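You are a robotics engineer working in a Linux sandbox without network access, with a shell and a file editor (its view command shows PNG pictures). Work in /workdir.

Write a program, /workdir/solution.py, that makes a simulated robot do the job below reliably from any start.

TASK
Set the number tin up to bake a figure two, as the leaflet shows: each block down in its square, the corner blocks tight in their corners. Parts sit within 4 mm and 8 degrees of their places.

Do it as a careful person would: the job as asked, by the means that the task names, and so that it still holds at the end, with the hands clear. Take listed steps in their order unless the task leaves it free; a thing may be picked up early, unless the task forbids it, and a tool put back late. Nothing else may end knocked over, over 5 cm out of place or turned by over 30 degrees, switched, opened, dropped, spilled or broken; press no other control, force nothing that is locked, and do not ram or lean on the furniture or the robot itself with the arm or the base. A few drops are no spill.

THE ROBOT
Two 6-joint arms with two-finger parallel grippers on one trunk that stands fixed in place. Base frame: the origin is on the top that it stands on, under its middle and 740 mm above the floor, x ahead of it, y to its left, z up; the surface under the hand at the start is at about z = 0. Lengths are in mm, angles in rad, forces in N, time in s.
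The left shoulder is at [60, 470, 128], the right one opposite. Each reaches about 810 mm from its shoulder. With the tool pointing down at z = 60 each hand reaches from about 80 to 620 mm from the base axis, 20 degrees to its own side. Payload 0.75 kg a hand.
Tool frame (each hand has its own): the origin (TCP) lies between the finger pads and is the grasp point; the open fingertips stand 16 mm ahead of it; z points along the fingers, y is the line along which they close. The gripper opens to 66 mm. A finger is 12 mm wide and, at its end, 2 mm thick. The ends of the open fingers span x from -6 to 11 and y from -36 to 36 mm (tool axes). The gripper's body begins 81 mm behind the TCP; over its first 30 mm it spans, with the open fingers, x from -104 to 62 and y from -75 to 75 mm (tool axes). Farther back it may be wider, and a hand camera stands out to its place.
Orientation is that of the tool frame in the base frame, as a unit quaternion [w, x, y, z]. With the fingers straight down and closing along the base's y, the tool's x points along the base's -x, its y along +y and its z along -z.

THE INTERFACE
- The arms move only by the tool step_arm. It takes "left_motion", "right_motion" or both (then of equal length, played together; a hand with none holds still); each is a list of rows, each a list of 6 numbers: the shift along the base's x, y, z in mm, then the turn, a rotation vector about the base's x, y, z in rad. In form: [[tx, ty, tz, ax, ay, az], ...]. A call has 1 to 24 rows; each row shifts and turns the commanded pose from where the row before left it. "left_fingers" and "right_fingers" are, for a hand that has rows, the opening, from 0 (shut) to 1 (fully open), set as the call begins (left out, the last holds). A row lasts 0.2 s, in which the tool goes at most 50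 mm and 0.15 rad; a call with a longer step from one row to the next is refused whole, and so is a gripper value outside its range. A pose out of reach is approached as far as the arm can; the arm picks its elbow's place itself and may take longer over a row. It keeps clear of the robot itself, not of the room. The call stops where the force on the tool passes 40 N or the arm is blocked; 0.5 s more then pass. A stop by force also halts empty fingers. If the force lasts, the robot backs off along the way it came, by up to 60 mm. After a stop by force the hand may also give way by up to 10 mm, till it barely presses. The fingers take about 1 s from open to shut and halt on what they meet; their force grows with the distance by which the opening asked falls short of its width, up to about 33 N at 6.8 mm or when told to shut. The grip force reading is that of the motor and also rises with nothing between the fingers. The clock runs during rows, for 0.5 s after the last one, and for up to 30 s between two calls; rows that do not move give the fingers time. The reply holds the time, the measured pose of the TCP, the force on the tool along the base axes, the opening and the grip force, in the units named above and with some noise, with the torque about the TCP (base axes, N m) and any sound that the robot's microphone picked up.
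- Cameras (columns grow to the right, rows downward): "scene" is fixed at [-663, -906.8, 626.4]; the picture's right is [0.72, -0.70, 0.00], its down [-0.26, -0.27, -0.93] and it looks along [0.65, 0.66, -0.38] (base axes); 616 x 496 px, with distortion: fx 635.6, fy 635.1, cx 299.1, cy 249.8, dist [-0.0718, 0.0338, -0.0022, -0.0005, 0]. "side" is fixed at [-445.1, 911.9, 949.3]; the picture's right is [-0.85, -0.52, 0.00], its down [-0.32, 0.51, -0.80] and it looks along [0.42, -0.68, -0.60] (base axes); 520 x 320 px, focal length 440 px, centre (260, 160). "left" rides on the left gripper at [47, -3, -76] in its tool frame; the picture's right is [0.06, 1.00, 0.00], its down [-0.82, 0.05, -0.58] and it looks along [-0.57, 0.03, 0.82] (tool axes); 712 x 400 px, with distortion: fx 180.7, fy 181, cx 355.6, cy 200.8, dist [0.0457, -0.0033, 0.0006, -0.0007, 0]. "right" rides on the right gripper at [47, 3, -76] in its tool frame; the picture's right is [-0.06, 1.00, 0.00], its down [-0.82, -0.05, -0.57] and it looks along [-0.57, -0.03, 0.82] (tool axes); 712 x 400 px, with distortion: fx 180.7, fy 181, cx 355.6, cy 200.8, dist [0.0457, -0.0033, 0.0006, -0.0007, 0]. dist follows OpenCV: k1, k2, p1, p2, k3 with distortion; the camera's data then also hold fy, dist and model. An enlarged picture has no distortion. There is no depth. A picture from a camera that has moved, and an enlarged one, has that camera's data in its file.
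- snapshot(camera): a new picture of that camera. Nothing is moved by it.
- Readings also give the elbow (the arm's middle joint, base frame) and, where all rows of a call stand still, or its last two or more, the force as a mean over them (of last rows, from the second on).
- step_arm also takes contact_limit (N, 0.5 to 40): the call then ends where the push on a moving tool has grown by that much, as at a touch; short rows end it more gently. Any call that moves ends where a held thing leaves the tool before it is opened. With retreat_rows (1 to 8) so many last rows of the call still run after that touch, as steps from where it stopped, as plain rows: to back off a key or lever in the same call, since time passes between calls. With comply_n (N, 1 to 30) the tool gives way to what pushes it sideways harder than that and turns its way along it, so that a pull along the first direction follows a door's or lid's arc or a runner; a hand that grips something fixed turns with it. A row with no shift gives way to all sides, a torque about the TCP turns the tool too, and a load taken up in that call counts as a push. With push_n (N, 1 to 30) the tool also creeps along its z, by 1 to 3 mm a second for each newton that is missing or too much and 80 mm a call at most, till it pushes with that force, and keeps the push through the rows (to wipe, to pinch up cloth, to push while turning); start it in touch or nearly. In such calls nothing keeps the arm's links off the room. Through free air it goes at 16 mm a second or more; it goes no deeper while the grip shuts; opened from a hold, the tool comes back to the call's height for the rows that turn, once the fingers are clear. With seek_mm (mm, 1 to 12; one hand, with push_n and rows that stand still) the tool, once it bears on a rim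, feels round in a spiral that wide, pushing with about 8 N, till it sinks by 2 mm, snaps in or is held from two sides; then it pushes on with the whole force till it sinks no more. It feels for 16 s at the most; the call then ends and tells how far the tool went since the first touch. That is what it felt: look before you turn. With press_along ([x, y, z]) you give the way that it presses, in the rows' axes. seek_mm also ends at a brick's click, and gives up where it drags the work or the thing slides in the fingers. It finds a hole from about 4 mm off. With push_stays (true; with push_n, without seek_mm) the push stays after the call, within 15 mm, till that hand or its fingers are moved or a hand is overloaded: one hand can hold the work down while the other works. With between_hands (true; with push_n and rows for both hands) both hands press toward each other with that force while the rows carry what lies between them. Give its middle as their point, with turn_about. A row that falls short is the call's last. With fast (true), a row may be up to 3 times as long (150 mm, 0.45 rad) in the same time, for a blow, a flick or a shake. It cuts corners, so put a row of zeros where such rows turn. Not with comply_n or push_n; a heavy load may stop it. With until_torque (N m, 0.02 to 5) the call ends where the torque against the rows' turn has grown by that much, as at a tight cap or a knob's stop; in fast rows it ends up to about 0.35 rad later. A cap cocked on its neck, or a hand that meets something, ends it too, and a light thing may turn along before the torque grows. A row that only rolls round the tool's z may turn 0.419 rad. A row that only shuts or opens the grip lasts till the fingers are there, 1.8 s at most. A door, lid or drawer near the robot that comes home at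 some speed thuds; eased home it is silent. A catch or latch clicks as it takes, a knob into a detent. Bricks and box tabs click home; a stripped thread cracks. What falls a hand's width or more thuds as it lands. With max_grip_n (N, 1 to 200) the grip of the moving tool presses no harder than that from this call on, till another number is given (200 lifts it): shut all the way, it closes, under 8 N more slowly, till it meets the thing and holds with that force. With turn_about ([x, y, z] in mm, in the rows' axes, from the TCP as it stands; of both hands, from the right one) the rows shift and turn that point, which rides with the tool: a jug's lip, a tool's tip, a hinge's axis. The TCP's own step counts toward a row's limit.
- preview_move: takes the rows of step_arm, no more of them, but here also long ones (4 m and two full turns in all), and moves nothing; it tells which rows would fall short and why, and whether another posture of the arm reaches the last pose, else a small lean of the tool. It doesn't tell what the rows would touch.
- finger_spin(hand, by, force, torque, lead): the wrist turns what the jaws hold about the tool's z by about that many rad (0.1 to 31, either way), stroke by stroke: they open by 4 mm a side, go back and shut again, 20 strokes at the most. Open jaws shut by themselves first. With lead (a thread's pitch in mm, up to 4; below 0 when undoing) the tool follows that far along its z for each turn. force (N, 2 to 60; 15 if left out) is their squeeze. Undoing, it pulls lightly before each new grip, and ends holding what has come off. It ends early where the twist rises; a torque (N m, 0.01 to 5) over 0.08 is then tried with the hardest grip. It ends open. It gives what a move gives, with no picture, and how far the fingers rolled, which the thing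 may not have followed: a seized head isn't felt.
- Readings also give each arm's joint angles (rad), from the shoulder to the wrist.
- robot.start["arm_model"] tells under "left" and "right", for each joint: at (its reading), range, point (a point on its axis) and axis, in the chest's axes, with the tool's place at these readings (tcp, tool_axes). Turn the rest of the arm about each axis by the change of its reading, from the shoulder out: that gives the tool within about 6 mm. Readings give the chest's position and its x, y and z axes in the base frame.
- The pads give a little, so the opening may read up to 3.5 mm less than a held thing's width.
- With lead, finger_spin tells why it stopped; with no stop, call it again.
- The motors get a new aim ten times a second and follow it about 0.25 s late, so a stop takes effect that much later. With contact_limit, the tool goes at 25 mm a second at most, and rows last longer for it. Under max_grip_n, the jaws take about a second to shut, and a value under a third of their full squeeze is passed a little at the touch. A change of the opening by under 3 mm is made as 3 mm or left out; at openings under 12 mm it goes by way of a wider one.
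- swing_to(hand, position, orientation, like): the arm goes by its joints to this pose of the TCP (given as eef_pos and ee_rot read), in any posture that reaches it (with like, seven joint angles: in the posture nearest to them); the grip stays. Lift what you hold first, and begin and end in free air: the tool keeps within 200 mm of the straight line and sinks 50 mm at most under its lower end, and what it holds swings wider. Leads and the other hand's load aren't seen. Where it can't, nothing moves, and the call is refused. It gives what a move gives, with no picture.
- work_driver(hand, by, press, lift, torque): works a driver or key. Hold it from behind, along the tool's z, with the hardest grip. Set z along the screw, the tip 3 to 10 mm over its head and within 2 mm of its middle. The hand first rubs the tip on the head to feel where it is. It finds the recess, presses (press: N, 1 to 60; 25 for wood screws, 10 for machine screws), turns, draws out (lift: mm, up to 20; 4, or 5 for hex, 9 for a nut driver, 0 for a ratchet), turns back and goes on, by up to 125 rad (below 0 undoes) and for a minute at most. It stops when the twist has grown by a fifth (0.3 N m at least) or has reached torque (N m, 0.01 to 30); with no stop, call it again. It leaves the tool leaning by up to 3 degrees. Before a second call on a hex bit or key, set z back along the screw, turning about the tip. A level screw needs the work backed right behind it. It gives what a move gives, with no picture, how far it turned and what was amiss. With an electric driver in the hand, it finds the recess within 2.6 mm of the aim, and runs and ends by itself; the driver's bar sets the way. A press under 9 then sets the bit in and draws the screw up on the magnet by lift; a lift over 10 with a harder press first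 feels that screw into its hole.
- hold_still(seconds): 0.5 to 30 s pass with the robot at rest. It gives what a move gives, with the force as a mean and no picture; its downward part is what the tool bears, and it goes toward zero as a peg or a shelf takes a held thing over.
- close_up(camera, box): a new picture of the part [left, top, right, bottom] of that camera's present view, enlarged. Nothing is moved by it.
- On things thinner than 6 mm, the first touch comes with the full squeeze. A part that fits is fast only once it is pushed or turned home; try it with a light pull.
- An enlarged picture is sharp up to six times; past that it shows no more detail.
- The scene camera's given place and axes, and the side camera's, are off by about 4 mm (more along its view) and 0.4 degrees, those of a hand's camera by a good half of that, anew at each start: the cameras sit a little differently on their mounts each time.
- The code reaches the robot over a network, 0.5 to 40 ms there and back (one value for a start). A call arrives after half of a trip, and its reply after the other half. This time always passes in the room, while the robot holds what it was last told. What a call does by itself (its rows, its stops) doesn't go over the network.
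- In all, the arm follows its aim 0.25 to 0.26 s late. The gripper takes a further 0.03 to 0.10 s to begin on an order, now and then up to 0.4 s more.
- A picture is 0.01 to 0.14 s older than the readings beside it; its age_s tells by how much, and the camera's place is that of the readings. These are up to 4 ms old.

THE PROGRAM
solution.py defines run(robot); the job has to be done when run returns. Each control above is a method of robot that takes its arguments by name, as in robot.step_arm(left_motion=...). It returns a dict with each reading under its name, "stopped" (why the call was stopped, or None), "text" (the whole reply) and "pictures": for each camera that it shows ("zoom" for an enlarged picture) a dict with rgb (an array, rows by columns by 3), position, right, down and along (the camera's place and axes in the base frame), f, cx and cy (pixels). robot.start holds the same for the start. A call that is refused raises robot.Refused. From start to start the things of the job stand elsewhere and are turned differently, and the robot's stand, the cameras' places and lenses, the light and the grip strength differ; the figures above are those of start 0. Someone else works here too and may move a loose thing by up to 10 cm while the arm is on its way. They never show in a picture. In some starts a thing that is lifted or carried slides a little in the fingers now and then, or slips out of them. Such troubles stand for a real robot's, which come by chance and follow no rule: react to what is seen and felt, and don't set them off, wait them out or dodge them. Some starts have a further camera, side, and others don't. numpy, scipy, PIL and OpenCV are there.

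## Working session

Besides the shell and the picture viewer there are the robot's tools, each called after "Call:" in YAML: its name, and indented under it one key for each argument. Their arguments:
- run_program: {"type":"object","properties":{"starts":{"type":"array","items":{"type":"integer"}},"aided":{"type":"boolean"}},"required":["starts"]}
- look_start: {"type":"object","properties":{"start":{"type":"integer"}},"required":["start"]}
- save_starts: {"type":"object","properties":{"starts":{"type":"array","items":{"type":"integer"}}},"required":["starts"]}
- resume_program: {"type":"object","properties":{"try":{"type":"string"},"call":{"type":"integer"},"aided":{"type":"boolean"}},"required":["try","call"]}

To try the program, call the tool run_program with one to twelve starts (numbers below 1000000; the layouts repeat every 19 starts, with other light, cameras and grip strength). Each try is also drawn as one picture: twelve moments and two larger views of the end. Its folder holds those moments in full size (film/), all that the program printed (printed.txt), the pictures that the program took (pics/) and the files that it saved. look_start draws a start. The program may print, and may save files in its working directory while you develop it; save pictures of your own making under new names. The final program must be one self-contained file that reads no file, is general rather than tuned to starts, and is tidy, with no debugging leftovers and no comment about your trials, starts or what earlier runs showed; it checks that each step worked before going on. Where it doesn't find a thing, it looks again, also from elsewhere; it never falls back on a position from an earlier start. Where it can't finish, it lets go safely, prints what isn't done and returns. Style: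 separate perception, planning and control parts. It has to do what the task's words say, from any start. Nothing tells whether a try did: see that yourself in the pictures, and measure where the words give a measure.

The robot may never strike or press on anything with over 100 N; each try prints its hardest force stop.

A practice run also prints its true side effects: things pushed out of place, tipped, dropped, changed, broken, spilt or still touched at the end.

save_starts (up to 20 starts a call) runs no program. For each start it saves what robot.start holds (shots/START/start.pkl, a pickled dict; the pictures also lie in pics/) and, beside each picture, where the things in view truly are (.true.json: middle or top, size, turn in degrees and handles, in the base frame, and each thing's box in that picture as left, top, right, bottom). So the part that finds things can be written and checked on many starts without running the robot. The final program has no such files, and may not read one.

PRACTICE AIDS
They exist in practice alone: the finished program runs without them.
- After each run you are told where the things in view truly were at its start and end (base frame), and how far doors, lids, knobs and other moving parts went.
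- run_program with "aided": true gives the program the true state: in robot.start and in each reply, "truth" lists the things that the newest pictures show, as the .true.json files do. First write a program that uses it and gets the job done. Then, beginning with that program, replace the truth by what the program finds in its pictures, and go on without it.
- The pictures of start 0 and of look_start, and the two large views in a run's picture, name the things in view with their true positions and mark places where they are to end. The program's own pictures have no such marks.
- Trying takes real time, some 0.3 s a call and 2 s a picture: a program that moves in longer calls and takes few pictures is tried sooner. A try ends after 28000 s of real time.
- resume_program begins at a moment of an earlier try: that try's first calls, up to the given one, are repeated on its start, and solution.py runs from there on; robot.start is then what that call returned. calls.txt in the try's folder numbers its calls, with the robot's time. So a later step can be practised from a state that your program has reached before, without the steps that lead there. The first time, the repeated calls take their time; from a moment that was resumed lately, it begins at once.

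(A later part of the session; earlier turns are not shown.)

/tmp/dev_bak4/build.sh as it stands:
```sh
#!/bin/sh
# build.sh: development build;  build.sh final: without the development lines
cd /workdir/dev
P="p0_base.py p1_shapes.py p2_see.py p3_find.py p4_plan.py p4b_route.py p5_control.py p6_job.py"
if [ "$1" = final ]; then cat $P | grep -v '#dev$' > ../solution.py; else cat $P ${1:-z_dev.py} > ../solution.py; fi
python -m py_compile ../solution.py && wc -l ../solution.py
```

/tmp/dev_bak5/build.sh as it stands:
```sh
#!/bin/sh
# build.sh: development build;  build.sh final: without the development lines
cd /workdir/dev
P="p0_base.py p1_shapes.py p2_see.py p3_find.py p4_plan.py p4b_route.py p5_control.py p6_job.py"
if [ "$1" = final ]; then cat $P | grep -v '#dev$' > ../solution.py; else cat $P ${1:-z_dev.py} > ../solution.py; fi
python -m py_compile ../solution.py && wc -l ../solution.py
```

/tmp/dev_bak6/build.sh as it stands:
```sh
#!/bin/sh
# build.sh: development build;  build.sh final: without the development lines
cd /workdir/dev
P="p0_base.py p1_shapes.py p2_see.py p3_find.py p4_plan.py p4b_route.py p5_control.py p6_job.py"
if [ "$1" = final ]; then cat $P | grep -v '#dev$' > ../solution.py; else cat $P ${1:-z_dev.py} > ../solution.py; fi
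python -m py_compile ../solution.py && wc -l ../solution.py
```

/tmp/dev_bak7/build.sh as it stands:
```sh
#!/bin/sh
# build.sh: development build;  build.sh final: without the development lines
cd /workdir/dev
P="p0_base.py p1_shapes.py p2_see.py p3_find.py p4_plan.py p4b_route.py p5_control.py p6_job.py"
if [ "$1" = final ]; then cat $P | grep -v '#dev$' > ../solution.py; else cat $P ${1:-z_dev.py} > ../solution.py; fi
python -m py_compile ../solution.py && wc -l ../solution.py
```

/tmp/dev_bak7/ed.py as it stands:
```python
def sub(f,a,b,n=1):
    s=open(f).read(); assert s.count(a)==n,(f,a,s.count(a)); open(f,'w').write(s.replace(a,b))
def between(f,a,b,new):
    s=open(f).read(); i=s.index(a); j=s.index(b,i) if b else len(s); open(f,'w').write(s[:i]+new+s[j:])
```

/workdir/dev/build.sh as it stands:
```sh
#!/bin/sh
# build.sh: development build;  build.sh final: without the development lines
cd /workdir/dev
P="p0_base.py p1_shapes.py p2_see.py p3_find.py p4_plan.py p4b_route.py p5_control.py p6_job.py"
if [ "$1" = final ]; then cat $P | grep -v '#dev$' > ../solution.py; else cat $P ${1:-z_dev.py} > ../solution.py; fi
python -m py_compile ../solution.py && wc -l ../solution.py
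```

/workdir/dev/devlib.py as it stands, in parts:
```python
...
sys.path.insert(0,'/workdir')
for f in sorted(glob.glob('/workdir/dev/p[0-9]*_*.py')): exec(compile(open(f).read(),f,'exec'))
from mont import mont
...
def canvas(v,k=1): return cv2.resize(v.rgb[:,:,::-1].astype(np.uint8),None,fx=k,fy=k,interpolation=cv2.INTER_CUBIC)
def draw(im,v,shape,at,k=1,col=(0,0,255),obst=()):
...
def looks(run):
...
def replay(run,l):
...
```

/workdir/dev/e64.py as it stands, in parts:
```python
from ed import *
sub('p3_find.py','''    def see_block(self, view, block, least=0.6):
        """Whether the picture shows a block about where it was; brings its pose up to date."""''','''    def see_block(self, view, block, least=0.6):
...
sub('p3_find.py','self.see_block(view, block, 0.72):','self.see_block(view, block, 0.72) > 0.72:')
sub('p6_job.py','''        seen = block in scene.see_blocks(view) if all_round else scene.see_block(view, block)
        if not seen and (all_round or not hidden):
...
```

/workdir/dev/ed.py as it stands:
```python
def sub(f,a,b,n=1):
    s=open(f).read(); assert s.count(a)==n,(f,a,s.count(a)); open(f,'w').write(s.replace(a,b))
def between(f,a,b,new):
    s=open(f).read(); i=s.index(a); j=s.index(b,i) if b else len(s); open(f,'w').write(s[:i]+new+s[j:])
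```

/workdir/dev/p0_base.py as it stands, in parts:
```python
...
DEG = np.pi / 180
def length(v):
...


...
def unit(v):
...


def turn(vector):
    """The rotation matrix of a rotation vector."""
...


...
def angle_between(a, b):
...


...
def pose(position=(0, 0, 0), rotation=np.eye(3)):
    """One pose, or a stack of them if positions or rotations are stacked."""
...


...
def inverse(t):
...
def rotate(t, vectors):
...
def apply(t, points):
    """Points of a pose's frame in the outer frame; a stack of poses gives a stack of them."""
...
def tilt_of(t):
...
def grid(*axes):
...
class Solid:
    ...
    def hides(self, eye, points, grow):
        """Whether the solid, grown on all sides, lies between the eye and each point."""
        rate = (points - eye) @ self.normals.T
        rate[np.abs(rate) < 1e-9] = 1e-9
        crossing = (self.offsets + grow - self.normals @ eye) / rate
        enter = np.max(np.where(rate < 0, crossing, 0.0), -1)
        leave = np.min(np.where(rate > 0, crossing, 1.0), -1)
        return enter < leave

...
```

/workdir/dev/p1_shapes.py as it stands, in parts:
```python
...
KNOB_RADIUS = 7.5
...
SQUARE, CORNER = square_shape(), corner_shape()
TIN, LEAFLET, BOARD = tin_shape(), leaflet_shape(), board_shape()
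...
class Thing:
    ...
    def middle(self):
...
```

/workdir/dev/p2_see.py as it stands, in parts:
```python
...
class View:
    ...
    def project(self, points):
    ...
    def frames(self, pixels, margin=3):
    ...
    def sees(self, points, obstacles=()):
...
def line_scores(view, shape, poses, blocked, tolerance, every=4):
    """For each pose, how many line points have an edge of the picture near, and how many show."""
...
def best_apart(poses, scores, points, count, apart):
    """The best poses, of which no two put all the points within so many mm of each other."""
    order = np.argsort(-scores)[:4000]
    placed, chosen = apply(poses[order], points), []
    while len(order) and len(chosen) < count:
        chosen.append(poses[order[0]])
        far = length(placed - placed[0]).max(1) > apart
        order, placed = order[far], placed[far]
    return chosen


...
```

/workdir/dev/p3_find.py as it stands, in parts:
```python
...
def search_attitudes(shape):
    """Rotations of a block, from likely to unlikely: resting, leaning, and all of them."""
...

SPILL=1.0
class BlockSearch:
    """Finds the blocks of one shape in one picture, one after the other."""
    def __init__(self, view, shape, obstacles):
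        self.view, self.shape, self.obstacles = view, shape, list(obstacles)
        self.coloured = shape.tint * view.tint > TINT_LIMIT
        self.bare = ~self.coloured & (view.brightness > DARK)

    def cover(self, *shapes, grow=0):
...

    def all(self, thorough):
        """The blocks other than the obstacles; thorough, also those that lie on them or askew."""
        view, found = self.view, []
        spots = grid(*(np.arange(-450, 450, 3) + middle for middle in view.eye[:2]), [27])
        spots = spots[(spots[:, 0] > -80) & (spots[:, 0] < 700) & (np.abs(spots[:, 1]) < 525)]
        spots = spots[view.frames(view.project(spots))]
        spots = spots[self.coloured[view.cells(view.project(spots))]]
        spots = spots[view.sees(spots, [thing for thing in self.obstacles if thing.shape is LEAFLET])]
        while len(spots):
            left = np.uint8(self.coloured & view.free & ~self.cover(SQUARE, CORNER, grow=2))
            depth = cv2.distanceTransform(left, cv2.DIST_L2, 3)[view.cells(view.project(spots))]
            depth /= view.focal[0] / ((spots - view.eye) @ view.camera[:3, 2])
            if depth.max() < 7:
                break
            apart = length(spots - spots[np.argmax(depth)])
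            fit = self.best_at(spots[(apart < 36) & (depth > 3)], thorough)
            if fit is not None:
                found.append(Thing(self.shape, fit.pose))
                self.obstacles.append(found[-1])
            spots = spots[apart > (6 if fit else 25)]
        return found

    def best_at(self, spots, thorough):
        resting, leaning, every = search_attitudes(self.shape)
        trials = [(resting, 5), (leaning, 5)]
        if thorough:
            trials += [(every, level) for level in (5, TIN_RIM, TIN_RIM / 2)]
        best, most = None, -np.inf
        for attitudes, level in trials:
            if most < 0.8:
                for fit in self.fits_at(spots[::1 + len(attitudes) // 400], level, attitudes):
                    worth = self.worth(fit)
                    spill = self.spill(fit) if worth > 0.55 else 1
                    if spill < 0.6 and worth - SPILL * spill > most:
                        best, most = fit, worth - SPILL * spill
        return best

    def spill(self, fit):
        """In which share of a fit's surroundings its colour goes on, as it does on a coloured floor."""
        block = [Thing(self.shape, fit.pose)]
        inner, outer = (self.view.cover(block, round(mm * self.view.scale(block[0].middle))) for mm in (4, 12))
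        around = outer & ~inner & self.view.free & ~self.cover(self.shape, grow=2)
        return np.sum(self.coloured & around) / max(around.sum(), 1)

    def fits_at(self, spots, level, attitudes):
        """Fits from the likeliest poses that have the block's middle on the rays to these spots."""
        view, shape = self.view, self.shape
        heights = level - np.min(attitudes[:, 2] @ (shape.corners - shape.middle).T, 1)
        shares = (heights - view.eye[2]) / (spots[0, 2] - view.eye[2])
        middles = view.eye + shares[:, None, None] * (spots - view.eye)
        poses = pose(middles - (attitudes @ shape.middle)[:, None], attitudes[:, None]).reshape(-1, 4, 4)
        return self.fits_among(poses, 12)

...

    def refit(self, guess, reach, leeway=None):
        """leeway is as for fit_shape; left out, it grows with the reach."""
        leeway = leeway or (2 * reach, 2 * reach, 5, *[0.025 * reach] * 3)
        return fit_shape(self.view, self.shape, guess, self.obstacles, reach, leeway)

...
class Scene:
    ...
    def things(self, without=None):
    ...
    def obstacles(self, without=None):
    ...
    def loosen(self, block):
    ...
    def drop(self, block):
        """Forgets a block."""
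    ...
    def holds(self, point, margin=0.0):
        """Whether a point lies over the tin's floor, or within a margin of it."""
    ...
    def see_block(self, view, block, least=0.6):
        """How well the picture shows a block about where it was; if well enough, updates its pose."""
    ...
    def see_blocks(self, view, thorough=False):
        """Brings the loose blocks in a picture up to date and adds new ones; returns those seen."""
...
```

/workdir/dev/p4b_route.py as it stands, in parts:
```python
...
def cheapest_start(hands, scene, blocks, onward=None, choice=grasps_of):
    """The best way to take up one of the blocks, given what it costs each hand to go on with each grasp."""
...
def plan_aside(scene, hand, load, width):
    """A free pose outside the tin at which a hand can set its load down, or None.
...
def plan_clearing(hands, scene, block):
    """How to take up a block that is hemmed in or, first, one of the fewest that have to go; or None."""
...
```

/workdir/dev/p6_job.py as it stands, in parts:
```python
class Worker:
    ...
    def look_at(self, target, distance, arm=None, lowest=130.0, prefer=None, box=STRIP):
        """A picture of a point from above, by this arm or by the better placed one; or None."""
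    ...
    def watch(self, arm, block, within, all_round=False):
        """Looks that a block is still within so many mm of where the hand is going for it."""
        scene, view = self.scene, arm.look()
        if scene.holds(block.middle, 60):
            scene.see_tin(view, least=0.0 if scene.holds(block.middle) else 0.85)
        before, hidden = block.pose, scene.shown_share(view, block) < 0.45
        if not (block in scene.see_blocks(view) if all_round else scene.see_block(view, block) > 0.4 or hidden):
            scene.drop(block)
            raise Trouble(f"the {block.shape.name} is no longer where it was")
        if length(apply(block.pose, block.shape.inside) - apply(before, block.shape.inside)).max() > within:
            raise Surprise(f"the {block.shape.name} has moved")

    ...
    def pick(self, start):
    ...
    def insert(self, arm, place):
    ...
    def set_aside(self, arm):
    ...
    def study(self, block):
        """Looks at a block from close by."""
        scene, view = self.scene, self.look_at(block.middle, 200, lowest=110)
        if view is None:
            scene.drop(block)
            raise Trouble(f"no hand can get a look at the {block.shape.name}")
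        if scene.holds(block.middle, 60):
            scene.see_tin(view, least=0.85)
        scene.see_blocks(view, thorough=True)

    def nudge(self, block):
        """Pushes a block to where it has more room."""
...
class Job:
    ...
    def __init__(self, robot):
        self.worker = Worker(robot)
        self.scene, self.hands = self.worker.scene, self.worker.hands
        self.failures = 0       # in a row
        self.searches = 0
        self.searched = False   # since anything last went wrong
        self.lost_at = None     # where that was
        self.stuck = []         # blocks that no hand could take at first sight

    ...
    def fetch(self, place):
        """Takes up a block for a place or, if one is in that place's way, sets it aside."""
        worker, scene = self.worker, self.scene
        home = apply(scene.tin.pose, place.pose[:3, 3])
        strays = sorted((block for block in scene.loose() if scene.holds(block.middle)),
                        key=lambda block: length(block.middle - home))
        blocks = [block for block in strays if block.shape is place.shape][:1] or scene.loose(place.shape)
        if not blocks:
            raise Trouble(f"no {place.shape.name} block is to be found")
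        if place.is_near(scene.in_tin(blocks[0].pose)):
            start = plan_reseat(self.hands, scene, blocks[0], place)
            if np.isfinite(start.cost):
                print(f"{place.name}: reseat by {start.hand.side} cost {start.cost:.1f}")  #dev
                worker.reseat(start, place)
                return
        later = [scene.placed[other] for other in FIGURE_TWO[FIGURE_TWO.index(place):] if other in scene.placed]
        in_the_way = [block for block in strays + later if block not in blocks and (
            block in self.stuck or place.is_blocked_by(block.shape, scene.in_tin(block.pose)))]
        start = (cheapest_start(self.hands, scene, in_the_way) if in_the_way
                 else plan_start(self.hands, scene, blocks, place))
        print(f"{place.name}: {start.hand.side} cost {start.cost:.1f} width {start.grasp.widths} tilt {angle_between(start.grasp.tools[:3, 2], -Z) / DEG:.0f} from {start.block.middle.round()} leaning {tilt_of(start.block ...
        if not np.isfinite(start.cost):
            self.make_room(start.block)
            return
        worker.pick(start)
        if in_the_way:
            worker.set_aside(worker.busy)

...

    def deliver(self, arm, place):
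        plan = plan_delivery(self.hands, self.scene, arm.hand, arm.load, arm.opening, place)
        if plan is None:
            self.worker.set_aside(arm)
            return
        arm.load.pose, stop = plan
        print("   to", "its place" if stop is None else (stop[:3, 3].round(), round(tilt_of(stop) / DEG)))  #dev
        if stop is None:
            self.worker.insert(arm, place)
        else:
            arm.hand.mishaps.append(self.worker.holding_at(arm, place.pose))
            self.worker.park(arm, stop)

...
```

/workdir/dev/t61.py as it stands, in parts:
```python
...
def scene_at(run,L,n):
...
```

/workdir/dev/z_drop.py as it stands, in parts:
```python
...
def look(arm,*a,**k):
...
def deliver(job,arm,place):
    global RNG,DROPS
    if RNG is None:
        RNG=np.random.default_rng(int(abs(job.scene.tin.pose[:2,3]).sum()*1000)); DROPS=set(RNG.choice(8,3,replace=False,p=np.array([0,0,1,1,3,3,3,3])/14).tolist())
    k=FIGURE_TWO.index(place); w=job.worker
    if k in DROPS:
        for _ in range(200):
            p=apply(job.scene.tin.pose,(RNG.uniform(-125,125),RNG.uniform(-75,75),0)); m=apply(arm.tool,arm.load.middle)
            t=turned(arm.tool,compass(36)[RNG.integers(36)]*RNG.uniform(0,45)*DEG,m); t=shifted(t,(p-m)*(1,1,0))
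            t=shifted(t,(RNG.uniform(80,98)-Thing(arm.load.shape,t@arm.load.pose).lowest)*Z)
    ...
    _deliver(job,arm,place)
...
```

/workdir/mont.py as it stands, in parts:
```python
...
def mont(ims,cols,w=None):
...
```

View /tmp/v.png

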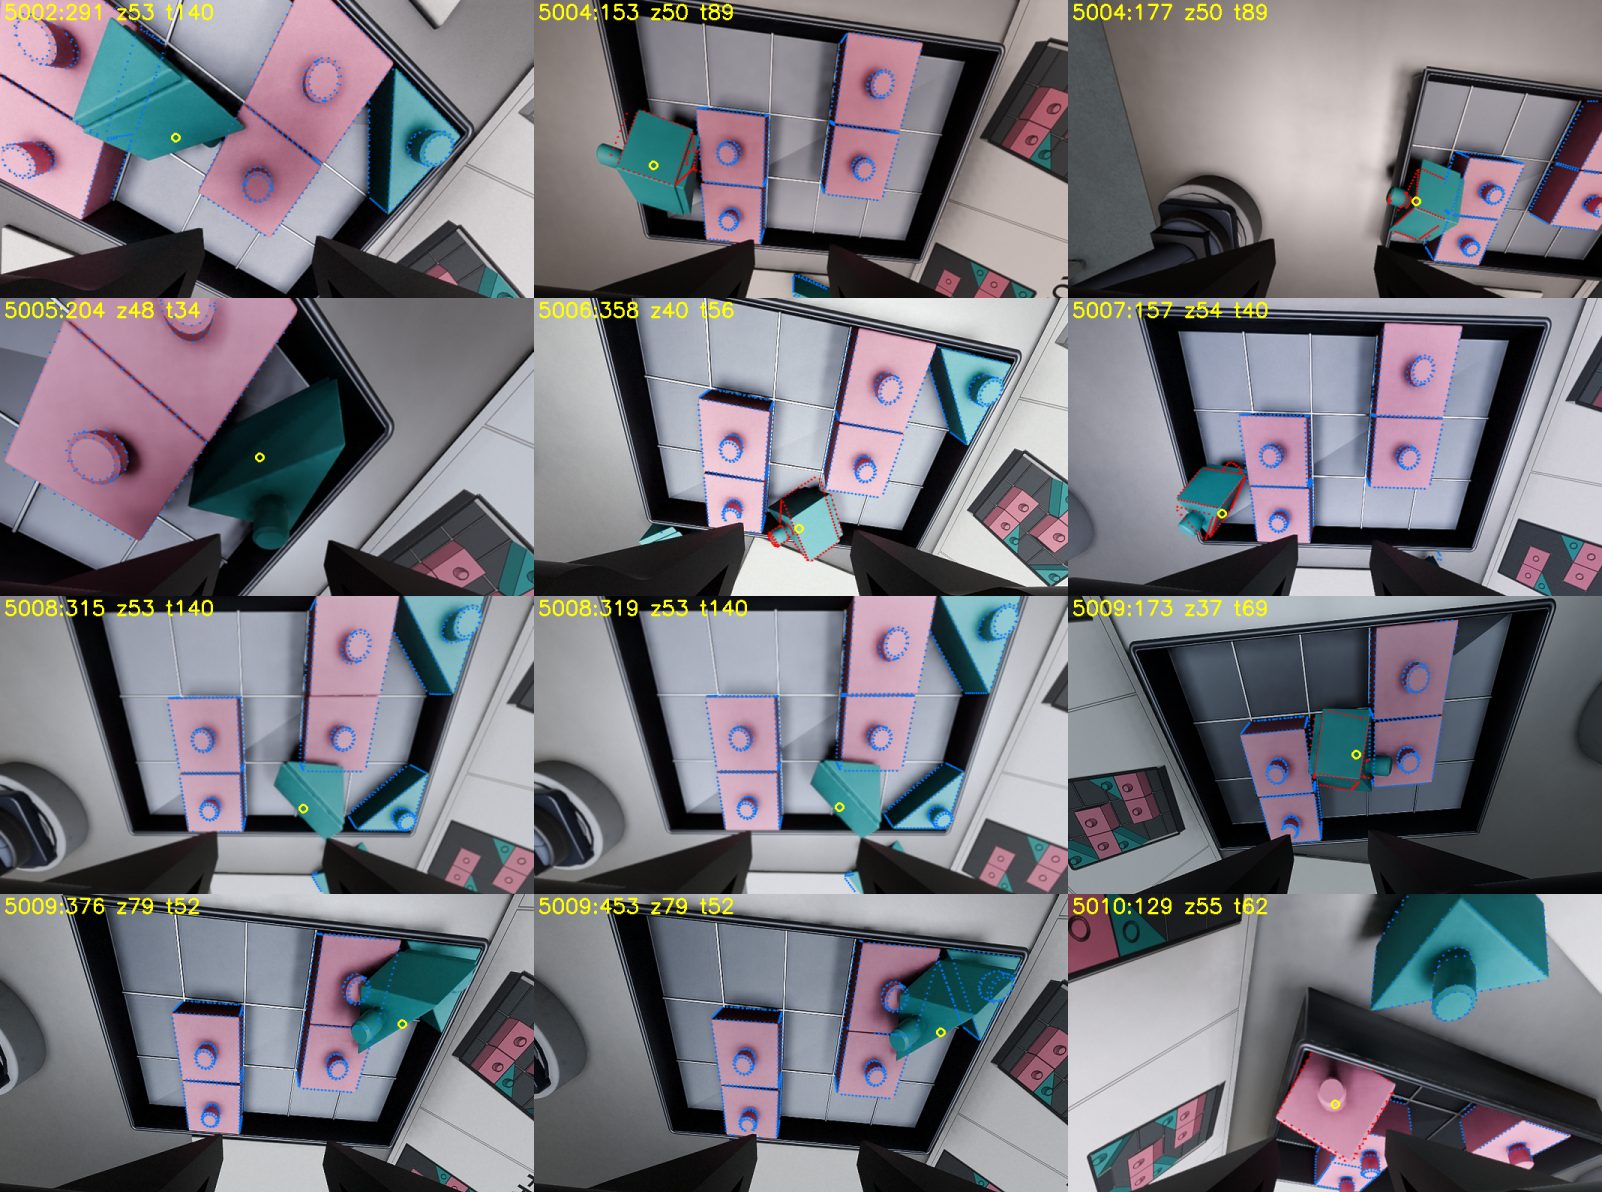

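```bash
cd /workdir/dev; cat > /tmp/e5.py <<'EOF'
import sys; sys.path.insert(0,'/workdir/dev')
from ed import *
sub('p0_base.py','(self.offsets + grow - self.normals @ eye) / rate','(self.offsets + grow - eye @ self.normals.T) / rate')
f='p3_find.py'
between(f,'    def all(self, thorough)','    def spill(','''    def all(self, thorough):
        """The blocks other than the obstacles; thorough, also those that lie on them or askew."""
        view, found = self.view, []
        spots = grid(*(np.arange(-450, 450, 3) + middle for middle in view.eye[:2]), [27])
        spots = spots[(spots[:, 0] > -80) & (spots[:, 0] < 700) & (np.abs(spots[:, 1]) < 525)]
        spots = spots[view.frames(view.project(spots))]
        spots = spots[self.coloured[view.cells(view.project(spots))]]
        spots = spots[view.sees(spots, [thing for thing in self.obstacles if thing.shape is LEAFLET])]
        while len(spots):
            left = np.uint8(self.coloured & view.free & ~self.cover(self.shape, grow=2))
            cells = view.cells(view.project(spots))
            depth, patch = cv2.distanceTransform(left, cv2.DIST_L2, 3)[cells], cv2.connectedComponents(left)[1][cells]
            depth /= view.focal[0] / ((spots - view.eye) @ view.camera[:3, 2])
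            if depth.max() < 7:
                break
            apart = length(spots - spots[np.argmax(depth)])
            blob = spots[(apart < 50) & (patch == patch[np.argmax(depth)])]
            fit = self.best_at(spots[(apart < 36) & (depth > 3)], blob[::1 + len(blob) // 50], thorough)
            if fit is not None:
                found.append(Thing(self.shape, fit.pose))
                self.obstacles.append(found[-1])
            spots = spots[apart > (6 if fit else 25)]
        return found

    def best_at(self, spots, blob, thorough):
        """The best fit with its middle before one of some spots; blob has spots that it should cover."""
        resting, leaning, every = search_attitudes(self.shape)
        trials = [(resting, 5), (leaning, 5)]
        if thorough:
            trials += [(every, level) for level in (15, 40)]
        best, most = None, -np.inf
        for attitudes, level in trials:
            if most < 0.8:
                poses = self.poses_at(spots[::1 + len(attitudes) // 200], level, attitudes)
                for fit in self.fits_among(poses, 12, blob, attitudes is every):
                    worth = self.worth(fit)
                    spill = self.spill(fit) if worth > 0.55 else 1
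                    if spill < 0.6 and worth - SPILL * spill > most:
                        best, most = fit, worth - SPILL * spill
        return best

''')
between(f,'    def fits_at(','    def refit(','''    def poses_at(self, spots, level, attitudes):
        """The poses that rest at this height and have the block's middle on the rays to these spots."""
        view, shape = self.view, self.shape
        heights = level - np.min(attitudes[:, 2] @ (shape.corners - shape.middle).T, 1)
        shares = (heights - view.eye[2]) / (spots[0, 2] - view.eye[2])
        middles = view.eye + shares[:, None, None] * (spots - view.eye)
        return pose(middles - (attitudes @ shape.middle)[:, None], attitudes[:, None]).reshape(-1, 4, 4)

    def promise(self, poses, blob):
        """A quick guess of how well poses match: by the edges near their lines, and by what they cover."""
        view, shape = self.view, self.shape
        hidden = ~view.free | self.cover(shape) | self.cover(SQUARE, CORNER) & ~self.near_colour
        pixels = view.project(apply(poses, shape.inside))
        cells, framed = view.cells(pixels), view.frames(pixels)
        likely = np.sum(framed & ~(self.coloured | hidden | self.cover(TIN))[cells], 1) <= 1
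        scores = np.where(likely, -BARE * np.mean(framed & ~(self.coloured | hidden)[cells], 1), -np.inf)
        near, showing = line_scores(view, shape, poses[likely], hidden, 4.5, 3)
        scores[likely] += near / (showing + 8)
        if blob is not None:
            back = inverse(poses[likely])
            eyes, ends = apply(back, view.eye[None]), apply(back, 2 * blob - view.eye)
            knob = length(np.cross(shape.inside[-1] - eyes, unit(ends - eyes))) < KNOB_RADIUS + 2
            scores[likely] += COVER * np.mean(knob | shape.body.hides(eyes, ends, 2.0), 1)
        return scores

    def fits_among(self, poses, count, blob=None, rough=False):
        """Fits from the likeliest of many poses; rough ones are first shaken into better ones."""
        view, shape = self.view, self.shape
        scores = self.promise(poses, blob)
        for size in (1.0, 0.6, 0.35) if rough else ():
            seeds = np.array(best_apart(poses, scores, shape.inside, round(60 * size), 9)).reshape(-1, 1, 4, 4)
            shakes = size * np.random.default_rng(0).normal(size=(150, 7)) * (np.arange(150) > 0)[:, None]
            middles = apply(seeds, shape.middle)
            middles = middles + 3 * shakes[:, :3] + 12 * shakes[:, 3:4] * unit(middles - view.eye)
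            poses = pose(middles, turn(7 * DEG * shakes[:, 4:]) @ seeds[..., :3, :3]) @ pose(-shape.middle)
            poses = poses.reshape(-1, 4, 4)
            scores = self.promise(poses, blob)
        guesses = best_apart(poses, scores, shape.inside, count, 7)
        return [self.refit(guess, 5, (10, 10, 5, 0.2, 0.2, 0.2)) for guess in guesses]

''')
sub(f,'''        self.bare = ~self.coloured''','''        self.near_colour = cv2.dilate(np.uint8(self.coloured), np.ones((7, 7))) > 0
        self.bare = ~self.coloured''')
sub(f,'SPILL=1.0','SPILL=1.0; BARE=0.5; COVER=0.8')
sub('p2_see.py','''    order = np.argsort(-scores)[:4000]
''','''    order = np.argsort(-scores)[:min(4000, np.isfinite(scores).sum())]
''')
EOF
python /tmp/e5.py; time python t73.py 5002:291 5004:153 5004:177 5005:204 5006:358 5007:157 5008:315 5008:319 5009:173 5009:376 5009:453 5010:129
```

```text
real	0m41.588s
user	1m16.646s
sys	0m3.553s
```

View /tmp/v.png

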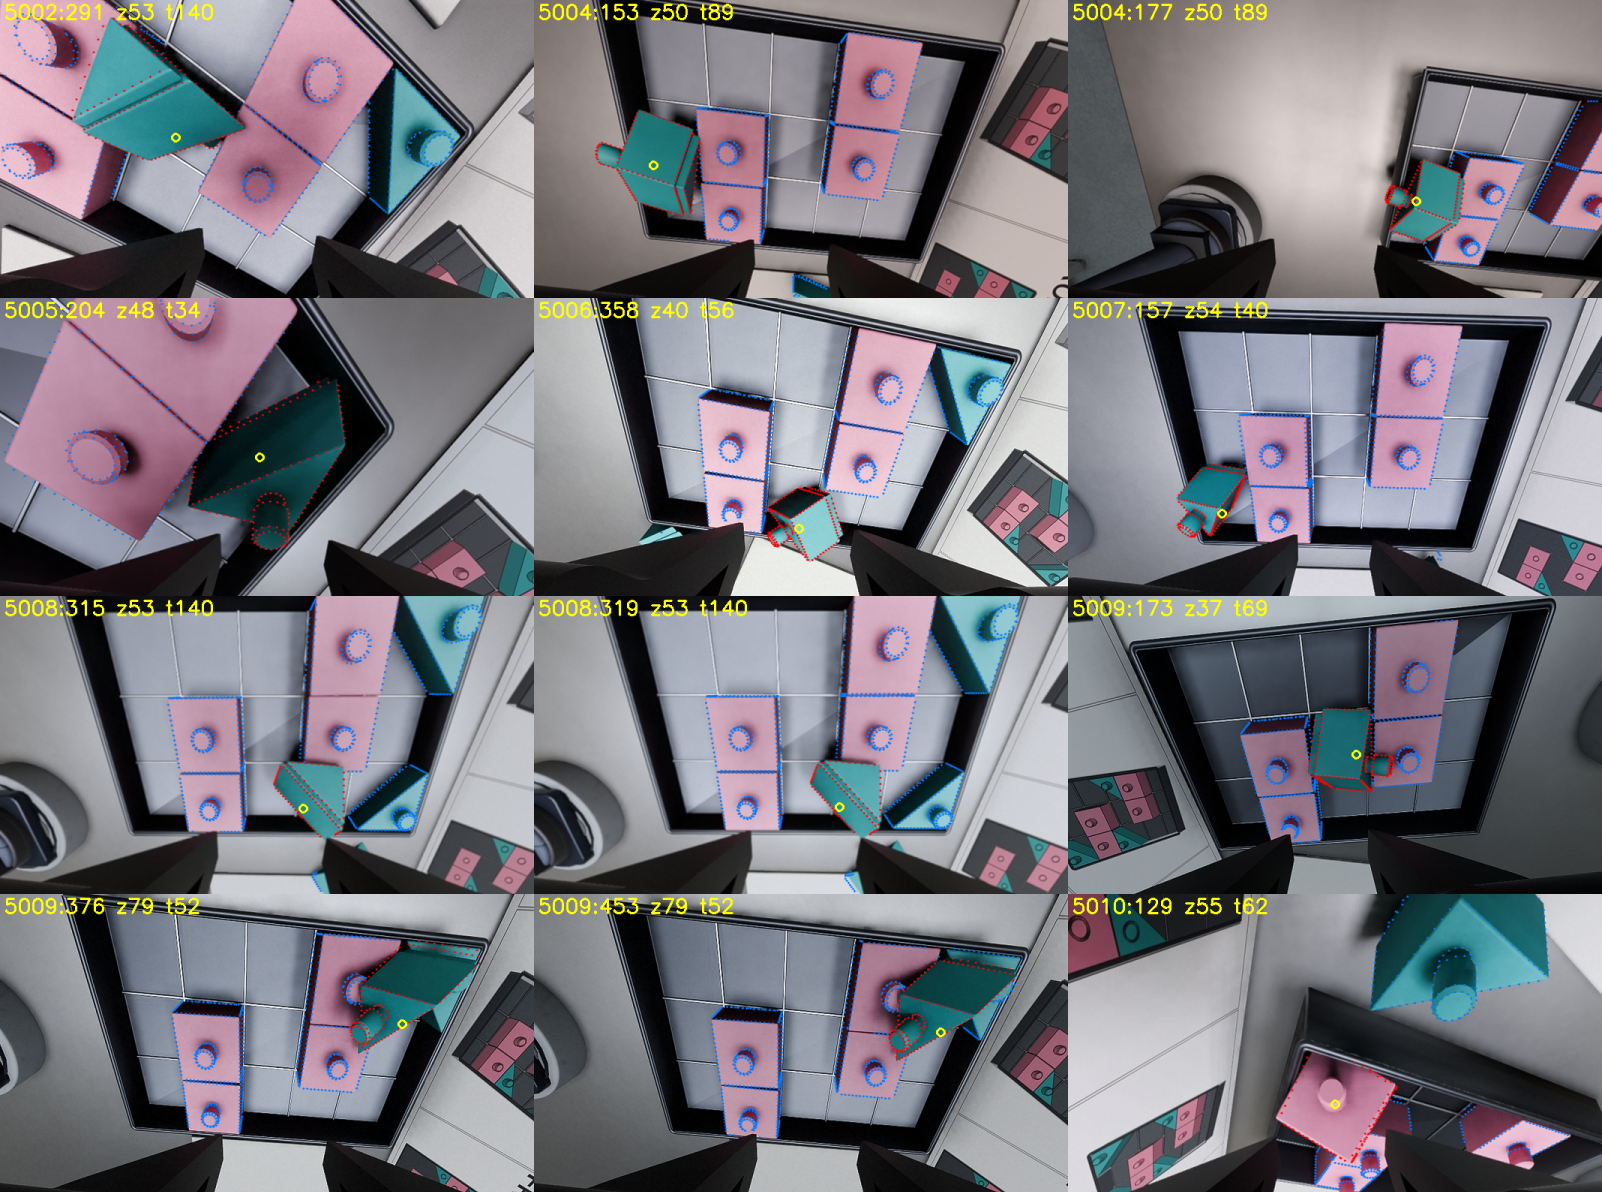

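```bash
cd /workdir/dev; cat t67.py | head -40; time python t72.py '025_*' 1
```

```text
from devlib import *
import io,contextlib
from multiprocessing import Pool
def one(run):
    L=looks(run); K=sorted(L); _,sc,_=replay(run,L[K[7]]); sc.blocks=[]; s=int(run.split('start')[1])
    with contextlib.redirect_stdout(io.StringIO()):
        for n in K[2::-1]+K[5:2:-1]:
            l=dict(L[n]); later=[L[k] for k in K if L[k]['side']==l['side'] and L[k]['lev'] is not None][0]; l['bias']=later['bias']; l['white']=later['white']; l['lev']=later['lev']
            sc.see_blocks(replay(run,l)[0])
    T=[t for t in truth(s) if t['name'].endswith('tin block')]; bad=[]; used=set()
    for b in sc.blocks:
        c=apply(b.pose,(0,0,33)); i=min(range(len(T)),key=lambda i:length(T[i]['centre']-c)+100*(T[i]['name'][:6]!=b.shape.name)); t=T[i]
        e=length(t['centre']-c)
        if e>30 or abs(tilt_of(b.pose)/DEG-t['tilt'])>12 or i in used: bad.append((b.shape.name[0],int(e),round(tilt_of(b.pose)/DEG),t['tilt']))
        used.add(i)
    return run[4:].replace('start',''),len(T)-len(used),bad
runs=[d.split('/')[3] for d in sorted(glob.glob('/workdir/runs/0[12]*_*/log.pkl'))]
runs=[r for r in runs if r>='016' and r[:3] not in('018','021','022')]
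with Pool(2) as p: R=p.map(one,runs)
print('runs',len(R),'missing',sum(r[1] for r in R),'bad',sum(len(r[2]) for r in R)); print([r for r in R if r[2]])
Still running in the background as job /tmp/bash_jobs.1000/260ab6fe03dc (pid 10724).
```

```bash
tail -n 6 /tmp/bash_jobs.1000/260ab6fe03dc/stdout; cd /workdir/dev; sed -i "s/runs=\[r for r in runs if r>='016' and r\[:3\] not in('018','021','022')\]/runs=[r for r in runs if r[:3] in sys.argv[1].split(',')]/" t67.py; time python t67.py 019,023,024,025
```

```text
runs=[d.split('/')[3] for d in sorted(glob.glob('/workdir/runs/0[12]*_*/log.pkl'))]
runs=[r for r in runs if r>='016' and r[:3] not in('018','021','022')]
with Pool(2) as p: R=p.map(one,runs)
print('runs',len(R),'missing',sum(r[1] for r in R),'bad',sum(len(r[2]) for r in R)); print([r for r in R if r[2]])
439 160 missed 8 wrong 8 false 1 median 1.8 time 7.8
5001:205(c96,99,99) 5002:166(c90,99,99) 5005:319(c90,13,20) 5005:324(c90,27,1) 5006:258(c90,13,3) 5006:326(c90,99,99) 5006:420(c90,27,1) 5006:432(c90,29,2) 5007:171(c40,17,100) 5008:325(c140,99,99) 5008:355(c140,99,99) 5009:390(c52,99,99) 5009:559(c51,40,13) 5010:129(s62,15,68) 5011:388(c85,99,99) 5011:441(c85,99,99)
runs 48 missing 3 bad 7
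[('1013', 0, [('s', 11, 87, 0)]), ('3016', 0, [('c', 13, 14, 0)]), ('4021', 0, [('s', 12, 82, 0)]), ('4023', 0, [('c', 13, 15, 0)]), ('5002', 0, [('s', 9, 84, 14)]), ('5007', 0, [('s', 19, 84, 14)]), ('5011', 0, [('c', 15, 19, 0)])]
real	3m6.507s
user	5m56.310s
sys	0m4.297s
```

```bash
mkdir -p /tmp/base && cd /tmp/base && cp /tmp/dev_bak7/p*_*.py . && sed 's#/workdir/dev/p#/tmp/base/p#' /workdir/dev/devlib.py > devlib.py && cp /workdir/dev/t67.py . && time python t67.py 019,023,024,025
```

```text
runs 48 missing 2 bad 10
[('1004', 0, [('c', 30, 16, 0), ('s', 17, 26, 14)]), ('1013', 0, [('s', 11, 87, 0)]), ('3016', 0, [('c', 13, 14, 0)]), ('4012', 0, [('c', 30, 1, 0)]), ('4021', 0, [('s', 12, 82, 0)]), ('4023', 0, [('c', 13, 15, 0)]), ('5002', 0, [('s', 9, 84, 14)]), ('5007', 0, [('s', 19, 84, 14)]), ('5011', 0, [('c', 15, 19, 0)])]
real	2m56.126s
user	5m38.271s
sys	0m2.312s
```

```bash
cd /workdir/dev; cat > t74.py <<'EOF'
from devlib import *
import io,contextlib
ims=[]
for run in sys.argv[1:]:
    L=looks(run); K=sorted(L); _,sc,_=replay(run,L[K[7]]); sc.blocks=[]
    for n in K[2::-1]+K[5:2:-1]:
        l=dict(L[n]); later=[L[k] for k in K if L[k]['side']==l['side'] and L[k]['lev'] is not None][0]; l['bias']=later['bias']; l['white']=later['white']; l['lev']=later['lev']
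        v=replay(run,l)[0]
        with contextlib.redirect_stdout(io.StringIO()): seen=sc.see_blocks(v)
        for b in seen:
            if b.shape is SQUARE and tilt_of(b.pose)>1:
                S=BlockSearch(v,SQUARE,sc.things(b)); w=S.worth(S.refit(b.pose,2))
                spots=v.eye+(b.middle-v.eye)*(27-v.eye[2])/(b.middle[2]-v.eye[2])+grid(np.arange(-15,16,3),np.arange(-15,16,3),[0])
                A=search_attitudes(SQUARE)[0]; A=A[A[:,2,2]>.9]
                f=max(S.fits_among(S.poses_at(spots,5,A),6),key=S.worth); print(run,n,round(w,2),round(S.worth(f),2),round(tilt_of(f.pose)/DEG))
                im=canvas(v,2); draw(im,v,SQUARE,b.pose,2); draw(im,v,SQUARE,f.pose,2,(255,120,0)); u=(v.project(b.middle)*2).astype(int)
                ims.append(cv2.copyMakeBorder(im,150,150,150,150,0)[u[1]:u[1]+300,u[0]:u[0]+300])
cv2.imwrite('/tmp/v.png',mont(ims,4))
EOF
python t74.py $(ls ../runs | grep -E '^0(19|23|24|25)_start(1013|4021|5002|5007|5010)$')
```

```text
019_start1013 10 0.6 0.48 1
024_start4021 10 0.7 0.69 5
025_start5002 10 0.58 0.58 7
025_start5007 10 0.63 0.54 11
025_start5010 7 0.68 0.69 1
```

View /tmp/v.png

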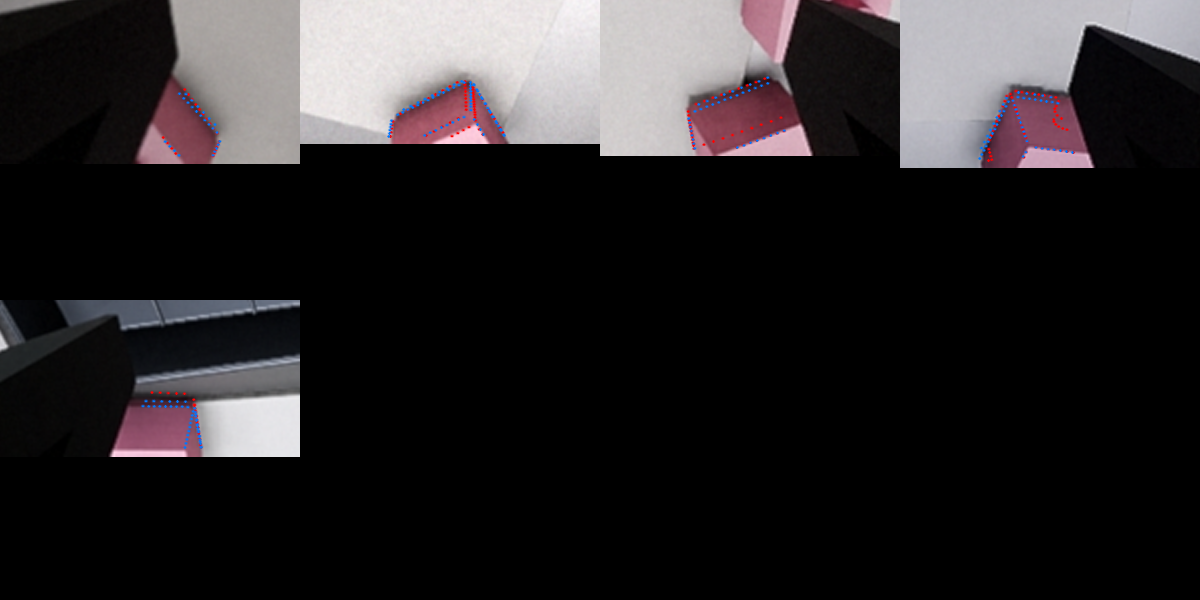

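```bash
cd /workdir/dev; cat > /tmp/e6.py <<'EOF'
import sys; sys.path.insert(0,'/workdir/dev')
from ed import *
f='p3_find.py'
sub(f,'SPILL=1.0; BARE=0.5; COVER=0.8\n','')
sub(f,'worth - SPILL * spill','worth - spill',2)
sub(f,'-BARE * np.mean','-0.5 * np.mean')
sub(f,'COVER * np.mean','0.8 * np.mean')
sub(f,'''            depth, patch = cv2.distanceTransform(left, cv2.DIST_L2, 3)[cells], cv2.connectedComponents(left)[1][cells]
''','''            patch = cv2.connectedComponents(left)[1][cells]
            depth = cv2.distanceTransform(left, cv2.DIST_L2, 3)[cells]
''')
sub(f,'''        trials = [(resting, 5), (leaning, 5)]
        if thorough:
            trials += [(every, level) for level in (15, 40)]
        best, most = None, -np.inf
        for attitudes, level in trials:
''','''        best, most = None, -np.inf
        for attitudes, level in ((resting, 5), (leaning, 5), (every, 15), (every, 40))[:4 if thorough else 2]:
''')
f='p6_job.py'
sub(f,'''        if not (block in scene.see_blocks(view) if all_round else scene.see_block(view, block) > 0.4 or hidden):
''','''        if not (block in scene.see_blocks(view, thorough=by_tin) if all_round
                else scene.see_block(view, block) > 0.4 or hidden):
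''')
sub(f,'''        scene, view = self.scene, arm.look()
        if scene.holds(block.middle, 60):
''','''        scene, view = self.scene, arm.look()
        by_tin = scene.holds(block.middle, 60)
        if by_tin:
''')
sub(f,'''        scene, view = self.scene, self.look_at(block.middle, 200, lowest=110)
''','''        scene, view = self.scene, self.look_at(block.middle, 200, lowest=110)
        scene.loosen(block)
''')
sub(f,'self.stuck = []         # blocks that no hand could take at first sight','self.studied = []       # blocks that lay askew, or that no hand could take at first sight')
sub(f,'block in self.stuck or place','block in self.studied or place')
between(f,'''        if not np.isfinite(start.cost):
            self.make_room''','''    def deliver(''','''        if start.block not in self.studied and (np.isinf(start.cost) or tilt_of(start.block.pose) > 25 * DEG):
            self.studied.append(start.block)
            worker.study(start.block)
        elif np.isinf(start.cost):
            self.make_room(start.block)
        else:
            worker.pick(start)
            if in_the_way:
                worker.set_aside(worker.busy)

    def make_room(self, block):
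        """Sets a block aside that is hemmed in, or one of those round it; failing that, pushes it."""
        worker, start = self.worker, plan_clearing(self.hands, self.scene, block)
        if start is None:
            self.studied.remove(block)
            worker.nudge(block)
        else:
            print(f"   clearing {start.block.shape.name} at {start.block.middle.round()} by {start.hand.side} cost {start.cost:.1f} width {start.grasp.widths} opening {start.grasp.openings}")  #dev
            worker.pick(start)
            worker.set_aside(worker.busy)

''')
EOF
python /tmp/e6.py; sed -n '/def fetch/,/def recover/p' p6_job.py | grep -v '#dev'; time python t71.py 120; cat > t75.py <<'EOF'
from t61 import *
for run,n in (('025_start5002',286),('025_start5008',318),('025_start5010',239)):
    L=looks(run); hands,sc=scene_at(run,L,n); b=[b for b in sc.blocks if sc.holds(b.middle) and tilt_of(b.pose)>1][0]
    st=cheapest_start(hands,sc,[b]); st=st if np.isfinite(st.cost) else plan_clearing(hands,sc,b)
    if st is None: print(run,None); continue
    sc.drop(st.block); at=plan_aside(sc,st.hand,Thing(st.block.shape,inverse(st.grasp.tools)),float(st.grasp.widths))
    print(run,st.block is b,round(st.cost,1),st.grasp.widths,st.grasp.openings,round(angle_between((st.twin@st.grasp.tools)[:3,2],-Z)/DEG),'aside',at is not None and (at[:3,3].round(),round(tilt_of(at)/DEG),round(angle_between(rotate(at,CORNER.downs),-Z).min()/DEG),round(angle_between((at@st.grasp.tools)[:3,2],-Z)/DEG)))
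EOF
python t75.py
```

```text
    def fetch(self, place):
        """Takes up a block for a place or, if one is in that place's way, sets it aside."""
        worker, scene = self.worker, self.scene
        home = apply(scene.tin.pose, place.pose[:3, 3])
        strays = sorted((block for block in scene.loose() if scene.holds(block.middle)),
                        key=lambda block: length(block.middle - home))
        blocks = [block for block in strays if block.shape is place.shape][:1] or scene.loose(place.shape)
        if not blocks:
            raise Trouble(f"no {place.shape.name} block is to be found")
        if place.is_near(scene.in_tin(blocks[0].pose)):
            start = plan_reseat(self.hands, scene, blocks[0], place)
            if np.isfinite(start.cost):
                worker.reseat(start, place)
                return
        later = [scene.placed[other] for other in FIGURE_TWO[FIGURE_TWO.index(place):] if other in scene.placed]
        in_the_way = [block for block in strays + later if block not in blocks and (
            block in self.studied or place.is_blocked_by(block.shape, scene.in_tin(block.pose)))]
        start = (cheapest_start(self.hands, scene, in_the_way) if in_the_way
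                 else plan_start(self.hands, scene, blocks, place))
        if start.block not in self.studied and (np.isinf(start.cost) or tilt_of(start.block.pose) > 25 * DEG):
            self.studied.append(start.block)
            worker.study(start.block)
        elif np.isinf(start.cost):
            self.make_room(start.block)
        else:
            worker.pick(start)
            if in_the_way:
                worker.set_aside(worker.busy)

    def make_room(self, block):
        """Sets a block aside that is hemmed in, or one of those round it; failing that, pushes it."""
        worker, start = self.worker, plan_clearing(self.hands, self.scene, block)
        if start is None:
            self.studied.remove(block)
            worker.nudge(block)
        else:
            worker.pick(start)
            worker.set_aside(worker.busy)

    def deliver(self, arm, place):
        plan = plan_delivery(self.hands, self.scene, arm.hand, arm.load, arm.opening, place)
        if plan is None:
            self.worker.set_aside(arm)
            return
        arm.load.pose, stop = plan
        if stop is None:
            self.worker.insert(arm, place)
        else:
            arm.hand.mishaps.append(self.worker.holding_at(arm, place.pose))
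            self.worker.park(arm, stop)

    def recover(self, trouble):
Counter({'usual': 51, 'tight': 23, 'clear tight': 22, 'clear usual': 17, 'STUCK': 7}) 3.9022135734558105
[(19, 'STUCK'), (35, 'STUCK'), (40, 'STUCK'), (93, 'STUCK'), (96, 'STUCK'), (105, 'STUCK'), (119, 'STUCK')]
025_start5002 False 0.5 15.0 38.0 9 aside (array([240., 225.,   4.]), 0, 0, 10)
025_start5008 False 0.0 15.0 38.0 0 aside (array([330., 345.,   4.]), 0, 0, 0)
025_start5010 True 5.0 45.4 57.4 33 aside (array([ 153., -253.,   36.]), 90, 20, 40)
real	0m25.176s
user	0m48.487s
sys	0m1.098s
```

```bash
cd /workdir/dev; sed -i 's/RNG.choice(8,3,replace=False/RNG.choice(8,4,replace=False/' z_drop.py; ./build.sh z_drop.py
```

```text
2427 ../solution.py
```

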